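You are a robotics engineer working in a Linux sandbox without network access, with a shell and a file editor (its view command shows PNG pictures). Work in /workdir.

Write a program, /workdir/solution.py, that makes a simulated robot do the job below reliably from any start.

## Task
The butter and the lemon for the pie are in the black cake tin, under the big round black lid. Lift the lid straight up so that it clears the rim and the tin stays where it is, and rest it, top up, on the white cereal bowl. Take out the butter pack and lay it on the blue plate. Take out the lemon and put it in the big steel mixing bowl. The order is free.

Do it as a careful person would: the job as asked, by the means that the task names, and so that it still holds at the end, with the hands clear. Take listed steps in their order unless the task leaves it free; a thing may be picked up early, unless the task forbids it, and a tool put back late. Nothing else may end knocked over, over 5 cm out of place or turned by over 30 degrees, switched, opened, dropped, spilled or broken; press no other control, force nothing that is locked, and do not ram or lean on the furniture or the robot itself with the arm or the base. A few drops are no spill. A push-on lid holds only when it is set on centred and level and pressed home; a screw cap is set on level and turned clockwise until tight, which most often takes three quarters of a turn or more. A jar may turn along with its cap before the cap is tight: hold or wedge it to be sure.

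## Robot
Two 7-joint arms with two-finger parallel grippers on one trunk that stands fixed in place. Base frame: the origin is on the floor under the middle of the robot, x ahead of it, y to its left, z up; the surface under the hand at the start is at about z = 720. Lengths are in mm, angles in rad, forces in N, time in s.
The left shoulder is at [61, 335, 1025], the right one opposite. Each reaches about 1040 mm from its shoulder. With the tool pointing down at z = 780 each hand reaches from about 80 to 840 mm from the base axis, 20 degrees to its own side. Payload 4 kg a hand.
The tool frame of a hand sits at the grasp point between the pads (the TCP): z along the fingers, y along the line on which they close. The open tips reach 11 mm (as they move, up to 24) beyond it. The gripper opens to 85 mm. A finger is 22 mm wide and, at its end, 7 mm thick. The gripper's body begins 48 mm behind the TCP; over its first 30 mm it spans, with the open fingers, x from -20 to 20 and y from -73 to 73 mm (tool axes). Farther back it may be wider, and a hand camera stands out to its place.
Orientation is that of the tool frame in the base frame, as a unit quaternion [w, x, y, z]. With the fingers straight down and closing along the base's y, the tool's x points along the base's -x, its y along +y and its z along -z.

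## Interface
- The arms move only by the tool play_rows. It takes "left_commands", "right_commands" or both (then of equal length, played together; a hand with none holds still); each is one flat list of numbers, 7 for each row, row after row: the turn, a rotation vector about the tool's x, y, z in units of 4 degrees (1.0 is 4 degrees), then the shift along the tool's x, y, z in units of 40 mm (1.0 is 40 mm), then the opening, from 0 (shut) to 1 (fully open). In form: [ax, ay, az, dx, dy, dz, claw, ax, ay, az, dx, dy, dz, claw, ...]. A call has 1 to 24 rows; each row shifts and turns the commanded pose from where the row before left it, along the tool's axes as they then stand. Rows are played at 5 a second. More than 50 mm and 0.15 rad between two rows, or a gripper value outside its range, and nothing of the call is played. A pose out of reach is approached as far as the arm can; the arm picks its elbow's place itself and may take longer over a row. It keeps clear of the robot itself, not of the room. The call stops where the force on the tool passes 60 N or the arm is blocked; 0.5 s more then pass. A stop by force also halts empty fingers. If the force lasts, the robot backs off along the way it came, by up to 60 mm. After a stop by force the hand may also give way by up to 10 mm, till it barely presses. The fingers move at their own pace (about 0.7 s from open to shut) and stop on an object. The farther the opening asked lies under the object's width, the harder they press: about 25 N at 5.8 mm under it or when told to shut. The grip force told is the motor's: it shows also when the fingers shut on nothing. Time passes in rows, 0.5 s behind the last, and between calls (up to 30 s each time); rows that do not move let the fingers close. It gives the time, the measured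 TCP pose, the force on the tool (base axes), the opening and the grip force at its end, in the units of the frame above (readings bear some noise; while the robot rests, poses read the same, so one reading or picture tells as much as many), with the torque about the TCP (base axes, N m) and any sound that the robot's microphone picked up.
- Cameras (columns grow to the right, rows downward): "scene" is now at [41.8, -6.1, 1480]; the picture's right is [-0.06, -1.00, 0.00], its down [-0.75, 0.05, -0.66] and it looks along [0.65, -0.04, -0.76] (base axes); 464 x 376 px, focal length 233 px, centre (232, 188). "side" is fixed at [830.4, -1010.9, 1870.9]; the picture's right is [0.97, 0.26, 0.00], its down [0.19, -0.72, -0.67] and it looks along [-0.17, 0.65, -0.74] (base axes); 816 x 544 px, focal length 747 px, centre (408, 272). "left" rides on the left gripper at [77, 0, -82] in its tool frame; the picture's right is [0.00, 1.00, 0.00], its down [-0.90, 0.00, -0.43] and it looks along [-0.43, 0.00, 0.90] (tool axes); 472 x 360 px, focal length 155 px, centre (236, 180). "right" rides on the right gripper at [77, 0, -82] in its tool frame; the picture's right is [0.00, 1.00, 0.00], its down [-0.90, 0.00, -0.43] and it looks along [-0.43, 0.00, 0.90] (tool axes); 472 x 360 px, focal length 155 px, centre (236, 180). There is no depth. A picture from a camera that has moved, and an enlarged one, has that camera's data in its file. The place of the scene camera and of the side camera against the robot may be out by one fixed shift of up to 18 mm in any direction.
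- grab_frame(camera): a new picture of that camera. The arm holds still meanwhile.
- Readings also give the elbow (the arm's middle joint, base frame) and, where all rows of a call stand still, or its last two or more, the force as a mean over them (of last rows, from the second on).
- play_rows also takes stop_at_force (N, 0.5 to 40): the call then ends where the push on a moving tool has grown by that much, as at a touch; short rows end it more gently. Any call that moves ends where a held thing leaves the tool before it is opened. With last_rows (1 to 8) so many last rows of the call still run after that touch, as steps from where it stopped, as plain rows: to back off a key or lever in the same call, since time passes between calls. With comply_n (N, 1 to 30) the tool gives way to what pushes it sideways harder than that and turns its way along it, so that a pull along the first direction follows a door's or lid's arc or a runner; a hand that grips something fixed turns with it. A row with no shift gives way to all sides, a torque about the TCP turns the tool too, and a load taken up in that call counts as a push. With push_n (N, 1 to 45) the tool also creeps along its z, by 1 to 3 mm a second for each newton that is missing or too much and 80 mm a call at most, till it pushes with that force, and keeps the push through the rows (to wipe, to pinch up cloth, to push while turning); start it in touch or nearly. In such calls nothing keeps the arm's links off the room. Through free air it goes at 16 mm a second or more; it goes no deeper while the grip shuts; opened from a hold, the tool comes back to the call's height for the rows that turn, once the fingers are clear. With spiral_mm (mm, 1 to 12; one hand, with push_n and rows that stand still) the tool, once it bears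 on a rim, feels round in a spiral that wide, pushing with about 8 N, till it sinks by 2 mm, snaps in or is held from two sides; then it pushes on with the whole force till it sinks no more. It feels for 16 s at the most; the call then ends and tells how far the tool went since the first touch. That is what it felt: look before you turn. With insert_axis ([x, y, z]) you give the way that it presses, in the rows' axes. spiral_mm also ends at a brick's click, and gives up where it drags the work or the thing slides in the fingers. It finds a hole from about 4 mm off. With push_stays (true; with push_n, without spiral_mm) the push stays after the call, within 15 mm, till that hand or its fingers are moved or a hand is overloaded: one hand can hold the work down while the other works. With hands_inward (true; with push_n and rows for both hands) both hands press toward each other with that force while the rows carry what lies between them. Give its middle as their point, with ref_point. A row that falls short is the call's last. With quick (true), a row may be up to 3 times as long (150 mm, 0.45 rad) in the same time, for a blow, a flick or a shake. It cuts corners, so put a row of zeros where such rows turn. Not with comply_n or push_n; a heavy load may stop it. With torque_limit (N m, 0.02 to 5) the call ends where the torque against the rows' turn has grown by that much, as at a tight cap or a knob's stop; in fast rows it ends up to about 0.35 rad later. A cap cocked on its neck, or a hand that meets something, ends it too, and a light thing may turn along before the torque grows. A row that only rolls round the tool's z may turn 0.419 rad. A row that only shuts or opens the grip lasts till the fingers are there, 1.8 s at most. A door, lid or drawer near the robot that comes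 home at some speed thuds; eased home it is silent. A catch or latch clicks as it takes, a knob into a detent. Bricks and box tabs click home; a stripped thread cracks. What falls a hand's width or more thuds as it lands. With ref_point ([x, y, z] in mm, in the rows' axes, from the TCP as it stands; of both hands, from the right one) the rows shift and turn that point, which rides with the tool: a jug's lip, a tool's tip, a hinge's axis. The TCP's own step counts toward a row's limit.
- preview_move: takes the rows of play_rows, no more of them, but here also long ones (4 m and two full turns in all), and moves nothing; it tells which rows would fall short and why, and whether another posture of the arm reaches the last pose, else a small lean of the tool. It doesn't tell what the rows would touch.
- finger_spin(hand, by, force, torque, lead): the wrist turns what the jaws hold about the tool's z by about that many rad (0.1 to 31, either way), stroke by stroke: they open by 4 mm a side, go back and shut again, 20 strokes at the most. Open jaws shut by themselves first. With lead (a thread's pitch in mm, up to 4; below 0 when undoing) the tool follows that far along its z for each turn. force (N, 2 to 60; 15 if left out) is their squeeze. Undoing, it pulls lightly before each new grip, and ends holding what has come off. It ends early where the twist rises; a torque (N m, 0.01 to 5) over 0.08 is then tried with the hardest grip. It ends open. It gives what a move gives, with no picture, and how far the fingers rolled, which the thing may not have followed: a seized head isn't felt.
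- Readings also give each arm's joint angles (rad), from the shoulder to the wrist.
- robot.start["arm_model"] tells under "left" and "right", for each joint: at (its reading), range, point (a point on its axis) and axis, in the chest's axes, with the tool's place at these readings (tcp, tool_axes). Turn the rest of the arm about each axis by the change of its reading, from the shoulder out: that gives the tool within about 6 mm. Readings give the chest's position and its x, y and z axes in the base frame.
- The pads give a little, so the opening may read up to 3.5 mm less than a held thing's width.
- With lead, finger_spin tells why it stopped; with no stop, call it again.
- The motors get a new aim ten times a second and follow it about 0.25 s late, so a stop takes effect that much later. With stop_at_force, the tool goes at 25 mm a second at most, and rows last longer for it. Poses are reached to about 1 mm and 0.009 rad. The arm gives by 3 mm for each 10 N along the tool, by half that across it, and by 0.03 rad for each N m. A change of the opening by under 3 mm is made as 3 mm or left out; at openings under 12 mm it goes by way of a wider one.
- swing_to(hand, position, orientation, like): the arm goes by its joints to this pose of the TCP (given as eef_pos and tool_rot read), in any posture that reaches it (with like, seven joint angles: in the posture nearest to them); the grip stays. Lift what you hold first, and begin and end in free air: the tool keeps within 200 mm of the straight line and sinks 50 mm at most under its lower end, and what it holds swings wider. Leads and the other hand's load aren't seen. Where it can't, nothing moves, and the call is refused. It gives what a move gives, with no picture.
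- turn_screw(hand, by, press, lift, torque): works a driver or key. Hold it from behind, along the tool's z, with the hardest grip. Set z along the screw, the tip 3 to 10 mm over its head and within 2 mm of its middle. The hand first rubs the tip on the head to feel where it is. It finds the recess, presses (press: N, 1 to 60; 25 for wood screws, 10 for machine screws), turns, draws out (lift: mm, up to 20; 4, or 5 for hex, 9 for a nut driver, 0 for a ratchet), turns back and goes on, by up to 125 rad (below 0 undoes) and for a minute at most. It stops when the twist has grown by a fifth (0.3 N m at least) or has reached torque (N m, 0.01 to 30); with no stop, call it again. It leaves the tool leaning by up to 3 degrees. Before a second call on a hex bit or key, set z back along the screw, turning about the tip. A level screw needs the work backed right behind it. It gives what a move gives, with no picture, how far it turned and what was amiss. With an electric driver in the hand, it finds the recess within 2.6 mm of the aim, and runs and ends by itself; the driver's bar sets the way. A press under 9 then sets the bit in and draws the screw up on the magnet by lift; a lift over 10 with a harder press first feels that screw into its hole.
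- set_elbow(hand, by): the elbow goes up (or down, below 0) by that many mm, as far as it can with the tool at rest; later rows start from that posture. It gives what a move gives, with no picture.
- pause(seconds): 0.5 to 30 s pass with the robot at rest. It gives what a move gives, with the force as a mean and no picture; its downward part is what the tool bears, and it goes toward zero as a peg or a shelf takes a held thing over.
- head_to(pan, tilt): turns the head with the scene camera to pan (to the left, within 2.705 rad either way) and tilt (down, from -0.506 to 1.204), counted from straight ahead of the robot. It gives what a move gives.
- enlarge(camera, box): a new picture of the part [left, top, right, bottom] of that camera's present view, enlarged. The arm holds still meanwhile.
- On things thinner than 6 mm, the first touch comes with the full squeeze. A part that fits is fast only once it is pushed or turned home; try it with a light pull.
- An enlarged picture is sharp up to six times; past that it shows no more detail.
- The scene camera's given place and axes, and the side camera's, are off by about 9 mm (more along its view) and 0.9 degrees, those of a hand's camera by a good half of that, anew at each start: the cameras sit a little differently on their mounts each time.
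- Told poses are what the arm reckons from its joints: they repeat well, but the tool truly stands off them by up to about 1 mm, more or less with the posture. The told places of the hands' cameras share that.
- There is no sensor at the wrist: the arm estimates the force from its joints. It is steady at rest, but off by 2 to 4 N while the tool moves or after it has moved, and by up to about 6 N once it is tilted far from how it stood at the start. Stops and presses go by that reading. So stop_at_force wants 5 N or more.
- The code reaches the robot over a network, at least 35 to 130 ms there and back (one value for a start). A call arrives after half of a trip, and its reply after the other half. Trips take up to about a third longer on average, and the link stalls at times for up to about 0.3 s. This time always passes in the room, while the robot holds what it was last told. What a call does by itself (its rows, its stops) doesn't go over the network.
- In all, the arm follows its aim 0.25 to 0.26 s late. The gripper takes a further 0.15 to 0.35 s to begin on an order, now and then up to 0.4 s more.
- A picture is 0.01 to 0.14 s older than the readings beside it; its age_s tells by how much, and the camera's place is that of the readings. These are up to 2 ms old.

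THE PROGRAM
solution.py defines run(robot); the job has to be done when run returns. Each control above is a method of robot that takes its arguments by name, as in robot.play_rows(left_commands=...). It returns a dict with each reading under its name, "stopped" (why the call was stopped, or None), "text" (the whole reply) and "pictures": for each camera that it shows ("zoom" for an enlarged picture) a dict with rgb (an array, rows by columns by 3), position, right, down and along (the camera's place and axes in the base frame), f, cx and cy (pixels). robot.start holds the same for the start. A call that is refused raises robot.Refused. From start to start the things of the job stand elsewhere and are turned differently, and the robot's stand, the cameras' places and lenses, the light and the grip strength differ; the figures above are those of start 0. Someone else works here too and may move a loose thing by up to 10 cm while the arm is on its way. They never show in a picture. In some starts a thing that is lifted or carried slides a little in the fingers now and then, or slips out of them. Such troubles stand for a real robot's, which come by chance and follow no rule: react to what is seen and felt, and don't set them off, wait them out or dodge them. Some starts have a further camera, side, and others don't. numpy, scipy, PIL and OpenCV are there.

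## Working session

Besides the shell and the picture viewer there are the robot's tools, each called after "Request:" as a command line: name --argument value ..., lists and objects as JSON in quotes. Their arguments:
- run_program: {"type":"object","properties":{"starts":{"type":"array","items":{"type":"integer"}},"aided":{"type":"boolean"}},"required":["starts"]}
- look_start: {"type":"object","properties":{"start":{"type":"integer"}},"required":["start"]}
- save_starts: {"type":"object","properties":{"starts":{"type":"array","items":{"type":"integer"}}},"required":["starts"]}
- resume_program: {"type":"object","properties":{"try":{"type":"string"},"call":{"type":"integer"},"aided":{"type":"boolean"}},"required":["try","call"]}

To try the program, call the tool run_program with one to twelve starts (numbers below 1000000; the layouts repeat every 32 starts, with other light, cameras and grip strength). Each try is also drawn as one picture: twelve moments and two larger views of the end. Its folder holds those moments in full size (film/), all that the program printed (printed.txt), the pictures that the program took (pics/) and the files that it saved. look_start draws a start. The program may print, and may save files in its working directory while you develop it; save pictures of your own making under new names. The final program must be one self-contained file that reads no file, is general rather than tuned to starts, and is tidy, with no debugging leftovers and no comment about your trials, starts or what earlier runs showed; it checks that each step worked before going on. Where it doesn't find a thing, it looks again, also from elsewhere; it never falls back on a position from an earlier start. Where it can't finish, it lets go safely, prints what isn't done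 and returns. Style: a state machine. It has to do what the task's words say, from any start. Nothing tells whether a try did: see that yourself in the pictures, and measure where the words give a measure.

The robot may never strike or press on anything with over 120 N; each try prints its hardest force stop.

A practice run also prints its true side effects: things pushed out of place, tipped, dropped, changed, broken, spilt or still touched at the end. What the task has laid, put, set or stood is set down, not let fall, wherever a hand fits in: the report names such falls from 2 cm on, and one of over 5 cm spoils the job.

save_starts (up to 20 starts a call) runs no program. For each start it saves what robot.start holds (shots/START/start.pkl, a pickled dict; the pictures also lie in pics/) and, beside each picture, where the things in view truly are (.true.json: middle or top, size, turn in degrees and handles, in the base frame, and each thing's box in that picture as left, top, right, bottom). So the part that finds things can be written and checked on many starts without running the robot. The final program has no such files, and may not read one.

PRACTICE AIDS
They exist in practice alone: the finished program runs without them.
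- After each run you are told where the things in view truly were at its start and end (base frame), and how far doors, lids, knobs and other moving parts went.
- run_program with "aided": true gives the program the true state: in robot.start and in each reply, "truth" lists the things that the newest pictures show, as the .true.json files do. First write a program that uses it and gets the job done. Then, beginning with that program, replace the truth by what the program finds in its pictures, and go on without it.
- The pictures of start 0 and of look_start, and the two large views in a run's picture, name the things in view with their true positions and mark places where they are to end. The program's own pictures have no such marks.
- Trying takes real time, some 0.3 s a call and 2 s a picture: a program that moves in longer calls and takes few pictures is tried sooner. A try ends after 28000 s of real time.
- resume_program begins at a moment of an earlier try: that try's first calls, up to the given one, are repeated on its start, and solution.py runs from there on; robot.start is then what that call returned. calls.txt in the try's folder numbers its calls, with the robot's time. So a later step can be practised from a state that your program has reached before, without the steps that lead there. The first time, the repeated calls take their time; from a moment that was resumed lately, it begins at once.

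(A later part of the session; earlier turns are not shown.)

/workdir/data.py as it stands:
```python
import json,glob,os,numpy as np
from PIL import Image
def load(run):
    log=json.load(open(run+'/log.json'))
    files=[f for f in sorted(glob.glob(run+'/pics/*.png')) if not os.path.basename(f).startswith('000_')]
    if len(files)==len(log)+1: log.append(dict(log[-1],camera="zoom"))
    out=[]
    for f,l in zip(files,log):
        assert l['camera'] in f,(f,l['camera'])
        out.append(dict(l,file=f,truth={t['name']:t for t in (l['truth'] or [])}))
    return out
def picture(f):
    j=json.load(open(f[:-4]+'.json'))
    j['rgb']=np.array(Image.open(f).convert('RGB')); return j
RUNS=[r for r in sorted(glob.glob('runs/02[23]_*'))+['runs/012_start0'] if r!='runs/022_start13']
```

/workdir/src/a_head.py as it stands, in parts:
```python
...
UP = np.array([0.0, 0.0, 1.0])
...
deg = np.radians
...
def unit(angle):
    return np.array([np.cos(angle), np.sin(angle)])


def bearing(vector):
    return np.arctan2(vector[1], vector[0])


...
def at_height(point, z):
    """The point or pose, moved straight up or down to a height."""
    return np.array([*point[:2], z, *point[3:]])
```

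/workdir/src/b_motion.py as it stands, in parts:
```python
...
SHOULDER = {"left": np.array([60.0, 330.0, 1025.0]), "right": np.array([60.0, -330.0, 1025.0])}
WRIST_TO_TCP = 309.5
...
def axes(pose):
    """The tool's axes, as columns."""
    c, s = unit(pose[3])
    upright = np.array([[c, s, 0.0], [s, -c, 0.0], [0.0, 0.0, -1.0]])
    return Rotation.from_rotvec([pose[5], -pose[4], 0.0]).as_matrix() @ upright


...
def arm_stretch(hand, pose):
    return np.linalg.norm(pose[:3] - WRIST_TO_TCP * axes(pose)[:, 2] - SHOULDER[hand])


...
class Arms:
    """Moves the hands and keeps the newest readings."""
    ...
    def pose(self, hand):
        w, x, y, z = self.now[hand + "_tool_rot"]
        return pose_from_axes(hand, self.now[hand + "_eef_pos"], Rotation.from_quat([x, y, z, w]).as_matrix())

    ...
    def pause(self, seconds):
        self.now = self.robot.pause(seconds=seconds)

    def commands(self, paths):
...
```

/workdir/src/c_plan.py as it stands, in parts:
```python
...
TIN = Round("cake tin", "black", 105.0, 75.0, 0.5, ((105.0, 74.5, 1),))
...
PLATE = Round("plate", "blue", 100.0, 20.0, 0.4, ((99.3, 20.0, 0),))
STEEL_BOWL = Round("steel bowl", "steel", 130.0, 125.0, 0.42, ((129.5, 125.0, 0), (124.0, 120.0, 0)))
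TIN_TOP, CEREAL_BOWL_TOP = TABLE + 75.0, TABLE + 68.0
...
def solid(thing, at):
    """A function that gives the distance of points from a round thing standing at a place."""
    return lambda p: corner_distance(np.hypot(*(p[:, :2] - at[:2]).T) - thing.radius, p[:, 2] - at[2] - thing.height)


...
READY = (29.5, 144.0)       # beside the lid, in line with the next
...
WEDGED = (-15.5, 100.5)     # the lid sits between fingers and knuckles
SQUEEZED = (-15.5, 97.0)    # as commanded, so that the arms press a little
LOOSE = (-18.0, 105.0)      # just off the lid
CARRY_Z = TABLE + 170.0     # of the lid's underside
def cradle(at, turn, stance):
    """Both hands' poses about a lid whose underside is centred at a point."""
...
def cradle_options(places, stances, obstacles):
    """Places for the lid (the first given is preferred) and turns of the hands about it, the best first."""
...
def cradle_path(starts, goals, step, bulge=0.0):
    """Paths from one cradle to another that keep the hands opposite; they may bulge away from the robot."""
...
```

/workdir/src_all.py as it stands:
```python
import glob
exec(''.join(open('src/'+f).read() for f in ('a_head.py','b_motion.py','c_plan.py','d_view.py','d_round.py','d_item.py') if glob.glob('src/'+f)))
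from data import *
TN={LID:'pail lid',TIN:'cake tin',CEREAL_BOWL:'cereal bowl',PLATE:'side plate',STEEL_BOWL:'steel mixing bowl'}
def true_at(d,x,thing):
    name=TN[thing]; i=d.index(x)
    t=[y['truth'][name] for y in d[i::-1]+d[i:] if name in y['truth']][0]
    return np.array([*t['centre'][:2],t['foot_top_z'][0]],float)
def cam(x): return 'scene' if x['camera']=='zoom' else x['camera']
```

```bash
cd /workdir && sed -n '/^113 /,/^135 /p' runs/032_start56/calls.txt | cut -c1-100; grep -n "21[0-9]\.[0-9] s" runs/032_start56/calls.txt
cat > t_c.py <<'E'
exec(open('src_all.py').read())
tin=np.array([350.5,148.8,720]); bowl=np.array([285.5,-204.8,720])
obst=[solid(TIN,tin),solid(PLATE,np.array([598.,291,720])),solid(STEEL_BOWL,np.array([865.,-120,720]))]
aside=np.array([*unit(bearing(bowl-tin)),0])
places=[at_height(bowl,CEREAL_BOWL_TOP)+o*aside for o in (0,4,8,12,16)]
opts=cradle_options(places,[WEDGED,LOOSE],obst)
start=cradle(at_height(tin,CARRY_Z),0,SQUEEZED)
for (at,turn),bulge in itertools.product(opts[:8],(0,60,120)):
    p=cradle_path(start,cradle(at_height(at,CARRY_Z),turn,SQUEEZED),30.,bulge)
    print(at.round(),round(np.degrees(turn)),bulge,{h:(round(min(arm_stretch(h,q) for q in p[h])),round(max(arm_stretch(h,q) for q in p[h])),round(arm_stretch(h,cradle(at,turn,READY)[h]))) for h in p})
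E
python3 t_c.py
```

```text
113 176.6 s enlarge
114 177.8 s pause
115 178.9 s pause
116 178.9 s grab_frame
117 179.0 s grab_frame
118 179.6 s preview_move
119 180.3 s play_rows
120 182.7 s play_rows
121 184.9 s play_rows
122 186.7 s play_rows
123 189.9 s play_rows
124 191.5 s play_rows
125 195.0 s play_rows
126 195.1 s enlarge
127 200.6 s play_rows
128 201.6 s pause
129 201.7 s grab_frame
130 201.7 s grab_frame
131 207.9 s play_rows
132 208.9 s pause
133 209.0 s grab_frame
134 209.1 s grab_frame
135 212.3 s play_rows
135:135 212.3 s play_rows
136:136 213.4 s pause
137:137 215.2 s play_rows
138:138 219.0 s play_rows
139:139 219.1 s enlarge
[ 286. -205.  788.] 0 0 {'left': (279, 340, 298), 'right': (267, 354, 315)}
[ 286. -205.  788.] 0 60 {'left': (324, 340, 298), 'right': (296, 354, 315)}
[ 286. -205.  788.] 0 120 {'left': (324, 393, 298), 'right': (296, 391, 315)}
[ 286. -205.  788.] 3 0 {'left': (272, 330, 285), 'right': (276, 354, 328)}
[ 286. -205.  788.] 3 60 {'left': (323, 330, 285), 'right': (307, 354, 328)}
[ 286. -205.  788.] 3 120 {'left': (324, 385, 285), 'right': (308, 397, 328)}
[ 285. -209.  788.] 0 0 {'left': (279, 342, 300), 'right': (267, 354, 317)}
[ 285. -209.  788.] 0 60 {'left': (324, 342, 300), 'right': (297, 354, 317)}
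[ 285. -209.  788.] 0 120 {'left': (324, 393, 300), 'right': (298, 390, 317)}
[ 285. -209.  788.] 3 0 {'left': (272, 332, 287), 'right': (276, 354, 330)}
[ 285. -209.  788.] 3 60 {'left': (323, 332, 287), 'right': (309, 354, 330)}
[ 285. -209.  788.] 3 120 {'left': (324, 385, 287), 'right': (309, 397, 330)}
[ 286. -205.  788.] 48 0 {'left': (185, 348, 308), 'right': (353, 460, 492)}
[ 286. -205.  788.] 48 60 {'left': (230, 348, 308), 'right': (354, 467, 492)}
[ 286. -205.  788.] 48 120 {'left': (269, 348, 308), 'right': (354, 516, 492)}
[ 286. -205.  788.] 51 0 {'left': (182, 359, 323), 'right': (354, 468, 501)}
[ 286. -205.  788.] 51 60 {'left': (226, 359, 323), 'right': (354, 476, 501)}
[ 286. -205.  788.] 51 120 {'left': (267, 359, 323), 'right': (354, 524, 501)}
[ 284. -213.  788.] 0 0 {'left': (279, 344, 302), 'right': (267, 354, 319)}
[ 284. -213.  788.] 0 60 {'left': (324, 344, 302), 'right': (299, 354, 319)}
[ 284. -213.  788.] 0 120 {'left': (324, 393, 302), 'right': (299, 390, 319)}
[ 286. -205.  788.] 54 0 {'left': (178, 371, 339), 'right': (354, 475, 510)}
[ 286. -205.  788.] 54 60 {'left': (223, 371, 339), 'right': (354, 485, 510)}
[ 286. -205.  788.] 54 120 {'left': (265, 371, 339), 'right': (354, 532, 510)}
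```

```bash
cd /workdir && cat src/a_head.py src/b_motion.py src/c_plan.py > solution.py && cat >> solution.py <<'E'

def run(robot):
    r = robot.pause(seconds=0.5)
    print(r["left_eef_pos"], r["right_eef_pos"], r["left_ft_force"], r["right_ft_force"])
    robot.grab_frame(camera="scene")
    robot.grab_frame(camera="left")
E
```

```text
(no output)
```

Request:
resume_program --try "032_start56" --call 137

```text
start 56: the program ran to its end; ended at 216 s after 3 calls; force stops 0; side effects: pail lid is still touched; picture: runs/033_start56/film.png
truly, at the start (base frame, mm): pail lid middle [450.0, 50.0, 811.0], turned -90.0 degrees; cereal bowl middle [408.0, -176.0, 754.0], turned 56.0 degrees; side plate middle [694.0, 208.0, 730.0], turned -19.0 degrees; steel mixing bowl middle [768.0, -230.0, 782.0], turned 104.0 degrees; cake tin middle [450.0, 50.0, 757.0], turned -90.0 degrees
truly, at the end (base frame, mm): pail lid middle [451.0, 73.0, 930.0], turned -89.0 degrees; cereal bowl middle [408.0, -176.0, 754.0], turned 56.0 degrees; butter pack middle [452.0, 98.0, 744.0], turned 0.0 degrees; side plate middle [694.0, 208.0, 730.0], turned -19.0 degrees; lemon middle [450.0, 4.0, 752.0]; steel mixing bowl middle [768.0, -230.0, 782.0], turned 104.0 degrees; cake tin middle [452.0, 58.0, 757.0], turned -90.0 degrees
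[450.4, 189.4, 919.5] [451.4, -51.5, 918.9] [1.0, 0.4, 0.5] [2.6, -4.2, -0.9]
```

```bash
cd /workdir && cat src/a_head.py src/b_motion.py src/c_plan.py > solution.py && cat >> solution.py <<'E'

def run(robot):
    r = robot.pause(seconds=0.5)
    robot.start = r
    arms = Arms(robot)
    print(r["left_joint angles"], r["right_joint angles"], r["left_elbow"], r["right_elbow"])
    tin=np.array([350.5,148.8,720]); bowl=np.array([285.5,-204.8,788])
    start=cradle(at_height(tin,CARRY_Z),0,SQUEEZED)
    def pv(paths):
        sparse = {hand: [path[round(k)] for k in np.linspace(0, len(path) - 1, min(len(path), 25))] for hand, path in paths.items()}
        return robot.preview_move(**arms.commands(sparse))["text"]
    for turn in deg([0, 6, -10, 30, 50]):
        for bulge in (60, 120, 180):
            p=cradle_path(start,cradle(at_height(bowl,CARRY_Z),turn,SQUEEZED),30.,bulge)
            print("turn", round(np.degrees(turn)), "bulge", bulge, len(p["left"]))
            print("   carry:", pv(p)[:700])
            print("   +ready:", pv({h: q+[cradle(bowl,turn,READY)[h]] for h,q in p.items()})[:700])
E
```

```text
(no output)
```

Request:
resume_program --try "032_start35" --call 56

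```text
start 35: the program ran to its end; ended at 90 s after 31 calls; force stops 0; side effects: pail lid is still touched; picture: runs/034_start35/film.png
truly, at the start (base frame, mm): pail lid middle [350.0, 150.0, 811.0], turned -90.0 degrees; cereal bowl middle [286.0, -202.0, 754.0], turned -164.0 degrees; side plate middle [598.0, 295.0, 730.0], turned 18.0 degrees; steel mixing bowl middle [860.0, -116.0, 782.0], turned -162.0 degrees; cake tin middle [350.0, 150.0, 757.0], turned -90.0 degrees
truly, at the end (base frame, mm): pail lid middle [351.0, 148.0, 906.0], turned -90.0 degrees; cereal bowl middle [286.0, -202.0, 754.0], turned -164.0 degrees; side plate middle [598.0, 295.0, 730.0], turned 18.0 degrees; steel mixing bowl middle [860.0, -116.0, 782.0], turned -162.0 degrees; cake tin middle [350.0, 150.0, 757.0], turned -90.0 degrees; pastry brush middle [760.0, 320.0, 726.0], turned -87.0 degrees
6, 7, 8, 9, 10, 11, 12, 13, 14, 15, 16, 17, 18, 19, 20, 21, 22, 23, 24 (row 6: joint 7 at its end (1 is at the shoulder); short by 10.0 mm and 0.035 rad; another posture of the arm reaches the last pose)
turn 30 bulge 180 37
   carry: right hand would fall short: row 5, 6, 7, 8, 9, 10, 11, 12, 13, 21, 22, 23 (row 5: joint 7 at its end (1 is at the shoulder); short by 16.0 mm and 0.017 rad; another posture of the arm reaches the last pose)
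   +ready: right hand would fall short: row 5, 6, 7, 8, 9, 10, 11, 12, 13, 14, 15, 16, 17, 18, 19, 20, 21, 22, 23, 24 (row 5: joint 7 at its end (1 is at the shoulder); short by 16.0 mm and 0.017 rad; another posture of the arm reaches the last pose)
turn 50 bulge 60 31
   carry: left hand would fall short: row 12, 14, 15, 17 (row 12: joint 4 at its end (1 is at the shoulder); short by 10.0 mm and 0.017 rad; another posture of the arm reaches the last pose)
right hand would fall short: row 6, 7, 8, 9, 10, 11, 12, 13, 14, 15, 16 (row 6: joint 7 at its end (1 is at the shoulder); short by 16.0 mm and 0.035 rad; another posture of the arm reaches the last pose)
   +ready: left hand would fall short: row 12, 13, 14 (row 12: joint 4 at its end (1 is at the shoulder); short by 31.0 mm and 0.07 rad; another posture of the arm reaches the last pose)
right hand would fall short: row 6, 7, 8, 9, 10, 11, 12, 13, 14, 15, 16, 17, 18, 19, 20, 21, 22, 23, 24 (row 6: joint 7 at its end (1 is at the shoulder); short by 16.0 mm and 0.035 rad; another posture of the arm reaches the last pose)
turn 50 bulge 120 35
   carry: right hand would fall short: row 5, 6, 7, 8, 9, 10, 11, 12, 13, 14, 15 (row 5: joint 7 at its end (1 is at the shoulder); short by 3.0 mm and 0.0 rad; another posture of the arm reaches the last pose)
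   +ready: right hand would fall short: row 5, 6, 7, 8, 9, 10, 11, 12, 13, 14, 15, 16, 17, 18, 19, 20, 21, 22, 23, 24 (row 5: joint 7 at its end (1 is at the shoulder); short by 3.0 mm and 0.0 rad; another posture of the arm reaches the last pose)
turn 50 bulge 180 40
   carry: right hand would fall short: row 5, 6, 7, 8, 9, 10, 11, 12, 13, 14, 22 (row 5: joint 7 at its end (1 is at the shoulder); short by 16.0 mm and 0.017 rad; another posture of the arm reaches the last pose)
   +ready: right hand would fall short: row 5, 6, 7, 8, 9, 10, 11, 12, 13, 14, 15, 16, 17, 18, 19, 20, 21, 22, 23, 24 (row 5: joint 7 at its end (1 is at the shoulder); short by 15.0 mm and 0.017 rad; another posture of the arm reaches the last pose)
```

```bash
cd /workdir && sed 's/(1 is at the shoulder)//g; s/another posture of the arm reaches the last pose/AP/g' runs/034_start35/printed.txt | cut -c1-260; python3 - <<'E'
import pickle,glob
f=glob.glob('shots/*/start.pkl')[0]
s=pickle.load(open(f,'rb'))
import json
print(json.dumps(s['arm_model'],default=str)[:3500])
E
```

```text
[-0.974, 0.628, -0.806, 2.25, -0.405, 0.644, 2.154] [-0.215, 0.904, -1.189, 2.164, -1.758, -0.248, 2.815] [191.0, 536.0, 1368.2] [377.1, -408.9, 1289.9]
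turn 0 bulge 60 24
   carry: right hand would fall short: row 19, 22 (row 19: joint 6, 7 at its end ; short by 9.0 mm and 0.0 rad; AP)
   +ready: right hand would fall short: row 19, 20, 21, 22, 23, 24 (row 19: joint 6, 7 at its end ; short by 9.0 mm and 0.0 rad; AP)
turn 0 bulge 120 28
   carry: right hand would fall short: row 8, 9, 10, 11, 12, 23 (row 8: joint 7 at its end ; short by 9.0 mm and 0.0 rad; AP)
   +ready: right hand would fall short: row 8, 9, 10, 11, 12, 13, 14, 15, 16, 17, 18, 19, 20, 21, 22, 23, 24 (row 8: joint 7 at its end ; short by 9.0 mm and 0.0 rad; AP)
turn 0 bulge 180 33
   carry: right hand would fall short: row 7, 8, 9, 10, 11, 12, 20, 21, 22, 23 (row 7: joint 7 at its end ; short by 19.0 mm and 0.0 rad; AP)
   +ready: right hand would fall short: row 7, 8, 9, 10, 11, 12, 13, 14, 15, 16, 17, 18, 19, 20, 21, 22, 23, 24 (row 7: joint 7 at its end ; short by 39.0 mm and 0.0 rad; AP)
turn 6 bulge 60 25
   carry: right hand would fall short: row 11, 13, 19 (row 11: joint 6, 7 at its end ; short by 10.0 mm and 0.0 rad; AP)
   +ready: right hand would fall short: row 11, 12, 13, 14, 15, 16, 17, 18, 19, 20, 21, 22, 23, 24 (row 11: joint 6, 7 at its end ; short by 10.0 mm and 0.0 rad; AP)
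turn 6 bulge 120 29
   carry: right hand would fall short: row 8, 9, 10, 11, 12 (row 8: joint 7 at its end ; short by 11.0 mm and 0.017 rad; AP)
   +ready: right hand would fall short: row 8, 9, 10, 11, 12, 13, 14, 15, 16, 17, 18, 19, 20, 21, 22, 23, 24 (row 8: joint 7 at its end ; short by 35.0 mm and 0.017 rad; AP)
turn 6 bulge 180 34
   carry: right hand would fall short: row 6, 7, 8, 9, 10, 11, 12, 13, 20, 21, 22, 23 (row 6: joint 7 at its end ; short by 3.0 mm and 0.0 rad; AP)
   +ready: right hand would fall short: row 6, 7, 8, 9, 10, 11, 12, 13, 14, 15, 16, 17, 18, 19, 20, 21, 22, 23, 24 (row 6: joint 7 at its end ; short by 3.0 mm and 0.0 rad; AP)
turn -10 bulge 60 25
   carry: every row is in reach
   +ready: right hand would fall short: row 24 (row 24: joint 6, 7 at its end ; short by 38.0 mm and 0.0 rad; AP)
turn -10 bulge 120 30
   carry: right hand would fall short: row 10, 11 (row 10: joint 7 at its end ; short by 9.0 mm and 0.0 rad; AP)
   +ready: right hand would fall short: row 10, 11, 12, 13, 24 (row 10: joint 7 at its end ; short by 9.0 mm and 0.0 rad; AP)
turn -10 bulge 180 34
   carry: right hand would fall short: row 7, 8, 9, 10, 11, 12, 19, 20, 21, 22, 23 (row 7: joint 7 at its end ; short by 13.0 mm and 0.0 rad; AP)
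   +ready: right hand would fall short: row 7, 8, 9, 10, 11, 12, 13, 14, 15, 16, 24 (row 7: joint 7 at its end ; short by 13.0 mm and 0.0 rad; AP)
turn 30 bulge 60 28
   carry: right hand would fall short: row 7, 8, 9, 10, 11, 12, 13 (row 7: joint 7 at its end ; short by 7.0 mm and 0.017 rad; AP)
   +ready: right hand would fall short: row 7, 8, 9, 10, 11, 12, 13, 14, 15, 16, 17, 18, 19, 20, 21, 22, 23, 24 (row 7: joint 7 at its end ; short by 8.0 mm and 0.017 rad; AP)
turn 30 bulge 120 32
   carry: right hand would fall short: row 6, 7, 8, 9, 10, 11, 12, 13, 14 (row 6: joint 7 at its end ; short by 16.0 mm and 0.017 rad; AP)
   +ready: right hand would fall short: row 6, 7, 8, 9, 10, 11, 12, 13, 14, 15, 16, 17, 18, 19, 20, 21, 22, 23, 24 (row 6: joint 7 at its end ; short by 10.0 mm and 0.035 rad; AP)
turn 30 bulge 180 37
   carry: right hand would fall short: row 5, 6, 7, 8, 9, 10, 11, 12, 13, 21, 22, 23 (row 5: joint 7 at its end ; short by 16.0 mm and 0.017 rad; AP)
   +ready: right hand would fall short: row 5, 6, 7, 8, 9, 10, 11, 12, 13, 14, 15, 16, 17, 18, 19, 20, 21, 22, 23, 24 (row 5: joint 7 at its end ; short by 16.0 mm and 0.017 rad; AP)
turn 50 bulge 60 31
   carry: left hand would fall short: row 12, 14, 15, 17 (row 12: joint 4 at its end ; short by 10.0 mm and 0.017 rad; AP)
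right hand would fall short: row 6, 7, 8, 9, 10, 11, 12, 13, 14, 15, 16 (row 6: joint 7 at its end ; short by 16.0 mm and 0.035 rad; AP)
   +ready: left hand would fall short: row 12, 13, 14 (row 12: joint 4 at its end ; short by 31.0 mm and 0.07 rad; AP)
right hand would fall short: row 6, 7, 8, 9, 10, 11, 12, 13, 14, 15, 16, 17, 18, 19, 20, 21, 22, 23, 24 (row 6: joint 7 at its end ; short by 16.0 mm and 0.035 rad; AP)
turn 50 bulge 120 35
   carry: right hand would fall short: row 5, 6, 7, 8, 9, 10, 11, 12, 13, 14, 15 (row 5: joint 7 at its end ; short by 3.0 mm and 0.0 rad; AP)
   +ready: right hand would fall short: row 5, 6, 7, 8, 9, 10, 11, 12, 13, 14, 15, 16, 17, 18, 19, 20, 21, 22, 23, 24 (row 5: joint 7 at its end ; short by 3.0 mm and 0.0 rad; AP)
turn 50 bulge 180 40
   carry: right hand would fall short: row 5, 6, 7, 8, 9, 10, 11, 12, 13, 14, 22 (row 5: joint 7 at its end ; short by 16.0 mm and 0.017 rad; AP)
   +ready: right hand would fall short: row 5, 6, 7, 8, 9, 10, 11, 12, 13, 14, 15, 16, 17, 18, 19, 20, 21, 22, 23, 24 (row 5: joint 7 at its end ; short by 15.0 mm and 0.017 rad; AP)
{"left": {"at": [0.03648, 0.16755, -0.38519, 1.30446, 0.06458, 1.68023, 2.73057], "range": [[-3.05433, 3.05433], [-2.19911, 2.19911], [-3.05433, 3.05433], [0.03491, 2.53073], [-3.05433, 3.05433], [-2.04204, 2.04204], [-3.05433, 3.05433]], "point": [[60.0, 330.0, -128.4], [60.2, 335.4, 0.0], [95.5, 340.5, 207.4], [128.0, 333.4, 415.3], [315.4, 245.0, 438.7], [411.9, 202.9, 450.4], [412.1, 202.9, 282.9]], "axis": [[0.0, 0.0, -1.0], [0.0365, 0.9993, 0.0], [0.1667, -0.0061, 0.986], [0.404, 0.9126, -0.0627], [0.9116, -0.396, 0.1104], [0.3983, 0.9173, 0.0014], [0.0017, 0.0008, -1.0]], "slides": [false, false, false, false, false, false, false], "tcp": [412.4, 203.0, 140.9], "tool_axes":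 [[-1.0, -0.0014, -0.0017], [-0.0014, 1.0, 0.0008], [0.0017, 0.0008, -1.0]]}, "right": {"at": [0.32446, 0.37525, -0.35552, 1.21841, 0.12758, 1.56818, 2.48395], "range": [[-3.05433, 3.05433], [-2.19911, 2.19911], [-3.05433, 3.05433], [0.03491, 2.53073], [-3.05433, 3.05433], [-2.04204, 2.04204], [-3.05433, 3.05433]], "point": [[60.0, -330.0, -128.4], [61.7, -335.1, 0.0], [136.8, -316.5, 195.7], [206.1, -287.0, 392.3], [367.2, -154.6, 392.8], [451.0, -89.7, 392.6], [450.9, -89.4, 225.2]], "axis": [[0.0, 0.0, 1.0], [-0.3188, 0.9478, 0.0], [-0.3474, -0.1169, -0.9304], [-0.6059, 0.7852, 0.1276], [-0.7916, -0.611, 0.0015], [-0.611, 0.7916, 0.0005], [-0.0006, -0.001, 1.0]], "slides": [false, false, false, false, false, false, false], "tcp": [451.0, -89.3, 83.1], "tool_axes": [[-1.0, 0.0002, -0.0006], [0.0002, 1.0, 0.001], [0.0006, 0.001, -1.0]]}}
```

```bash
cd /workdir && cat lay.py | head -30; ls shots | wc -l; cat > t_kin.py <<'E'
exec(open('src_all.py').read())
import pickle
s=pickle.load(open('shots/0/start.pkl','rb')) if glob.glob('shots/0/start.pkl') else pickle.load(open(glob.glob('shots/*/start.pkl')[0],'rb'))
M=s['arm_model']; CH=np.array([0,0,1024.7])
def fk(hand,q):
    m=M[hand]; R=np.eye(3); t=np.zeros(3); pts=[]
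    for a,p,ax,v in zip(m['at'],m['point'],m['axis'],q):
        p=np.array(p); pts.append(R@p+t+CH)
        r=Rotation.from_rotvec(np.array(ax)/np.linalg.norm(ax)*(v-a)).as_matrix()
        t=t+R@(p-r@p); R=R@r
    return R@np.array(m['tcp'])+t+CH, R@np.array(m['tool_axes']).T, pts
def elbow_at(hand,pose,psi):
    S=SHOULDER[hand]; W=pose[:3]-WRIST_TO_TCP*axes(pose)[:,2]; d=np.linalg.norm(W-S); a=(W-S)/d
    L1,L2=421,315; x=(L1**2-L2**2+d*d)/(2*d); r=np.sqrt(max(L1**2-x*x,0))
    u=UP-a*a[2]; u/=np.linalg.norm(u); v=np.cross(a,u)*(1 if hand=='right' else -1)
    return S+a*x+r*(u*np.cos(psi)+v*np.sin(psi))
def ik(hand,pose,psi,q0):
    E=elbow_at(hand,pose,psi)
    def f(q):
        p,R,pts=fk(hand,q)
        return np.concatenate([p-pose[:3],300*Rotation.from_matrix(R@axes(pose).T).as_rotvec(),0.1*(pts[3]-E)])
    return least_squares(f,q0).x
def layouts():
    for k in range(32):
        t={}
        for f in glob.glob('shots/%d/pics/*.true.json'%k):
            j=json.load(open(f))
            for x in (j if isinstance(j,list) else j.get('things',[])): t[x['name']]=x
        yield k,t
if __name__=='__main__':
    print(fk('right',[-0.215, 0.904, -1.189, 2.164, -1.758, -0.248, 2.815])[:2])
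    print(glob.glob('shots/3/*'),glob.glob('shots/3/pics/*')[:4])
E
python3 t_kin.py; cat shots/3/pics/000_scene.true.json | head -c 600
```

```text
import pickle,json,glob
for i in range(32):
    s=pickle.load(open(f'shots/{i}/start.pkl','rb'))
    T={}
    for f in glob.glob(f'shots/{i}/pics/*.true.json'):
        for t in json.load(open(f))['things']: T[t['name']]=t
    print(i,'|'.join(f"{n[:9]} {[int(x) for x in t['centre']]} {[int(x) for x in t['size']]}" for n,t in sorted(T.items())), list(s['pictures']), s['head pan, tilt'])
32
(array([350.29359811,  47.56728415, 873.40979609]), array([[ 7.51856188e-04,  1.00000005e+00,  2.67088379e-04],
       [ 7.62307576e-01, -7.45838201e-04,  6.47214530e-01],
       [ 6.47214712e-01, -2.82994364e-04, -7.62308212e-01]]))
['shots/3/start.pkl', 'shots/3/pics'] ['shots/3/pics/000_scene.png', 'shots/3/pics/000_left.json', 'shots/3/pics/000_left.png', 'shots/3/pics/000_side.true.json']
{"time_s": 0.0, "things": [{"name": "pail lid", "centre": [350.0, 150.0, 811.0], "size": [242.0, 242.0, 32.0], "yaw": -90.0, "tilt": 0, "foot_top_z": [795.0, 827.0], "box": [148, 196, 221, 265]}, {"name": "cereal bowl", "centre": [286.0, -202.0, 754.0], "size": [150.0, 148.0, 68.0], "yaw": -164.0, "tilt": 0, "foot_top_z": [720.0, 788.0], "box": [268, 222, 313, 265]}, {"name": "side plate", "centre": [598.0, 295.0, 730.0], "size": [200.0, 197.0, 20.0], "yaw": 18.0, "tilt": 0, "foot_top_z": [720.0, 740.0], "box": [135, 167, 182, 204]}, {"name": "steel mixing bowl", "centre": [860.0, -116.0, 782.
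```

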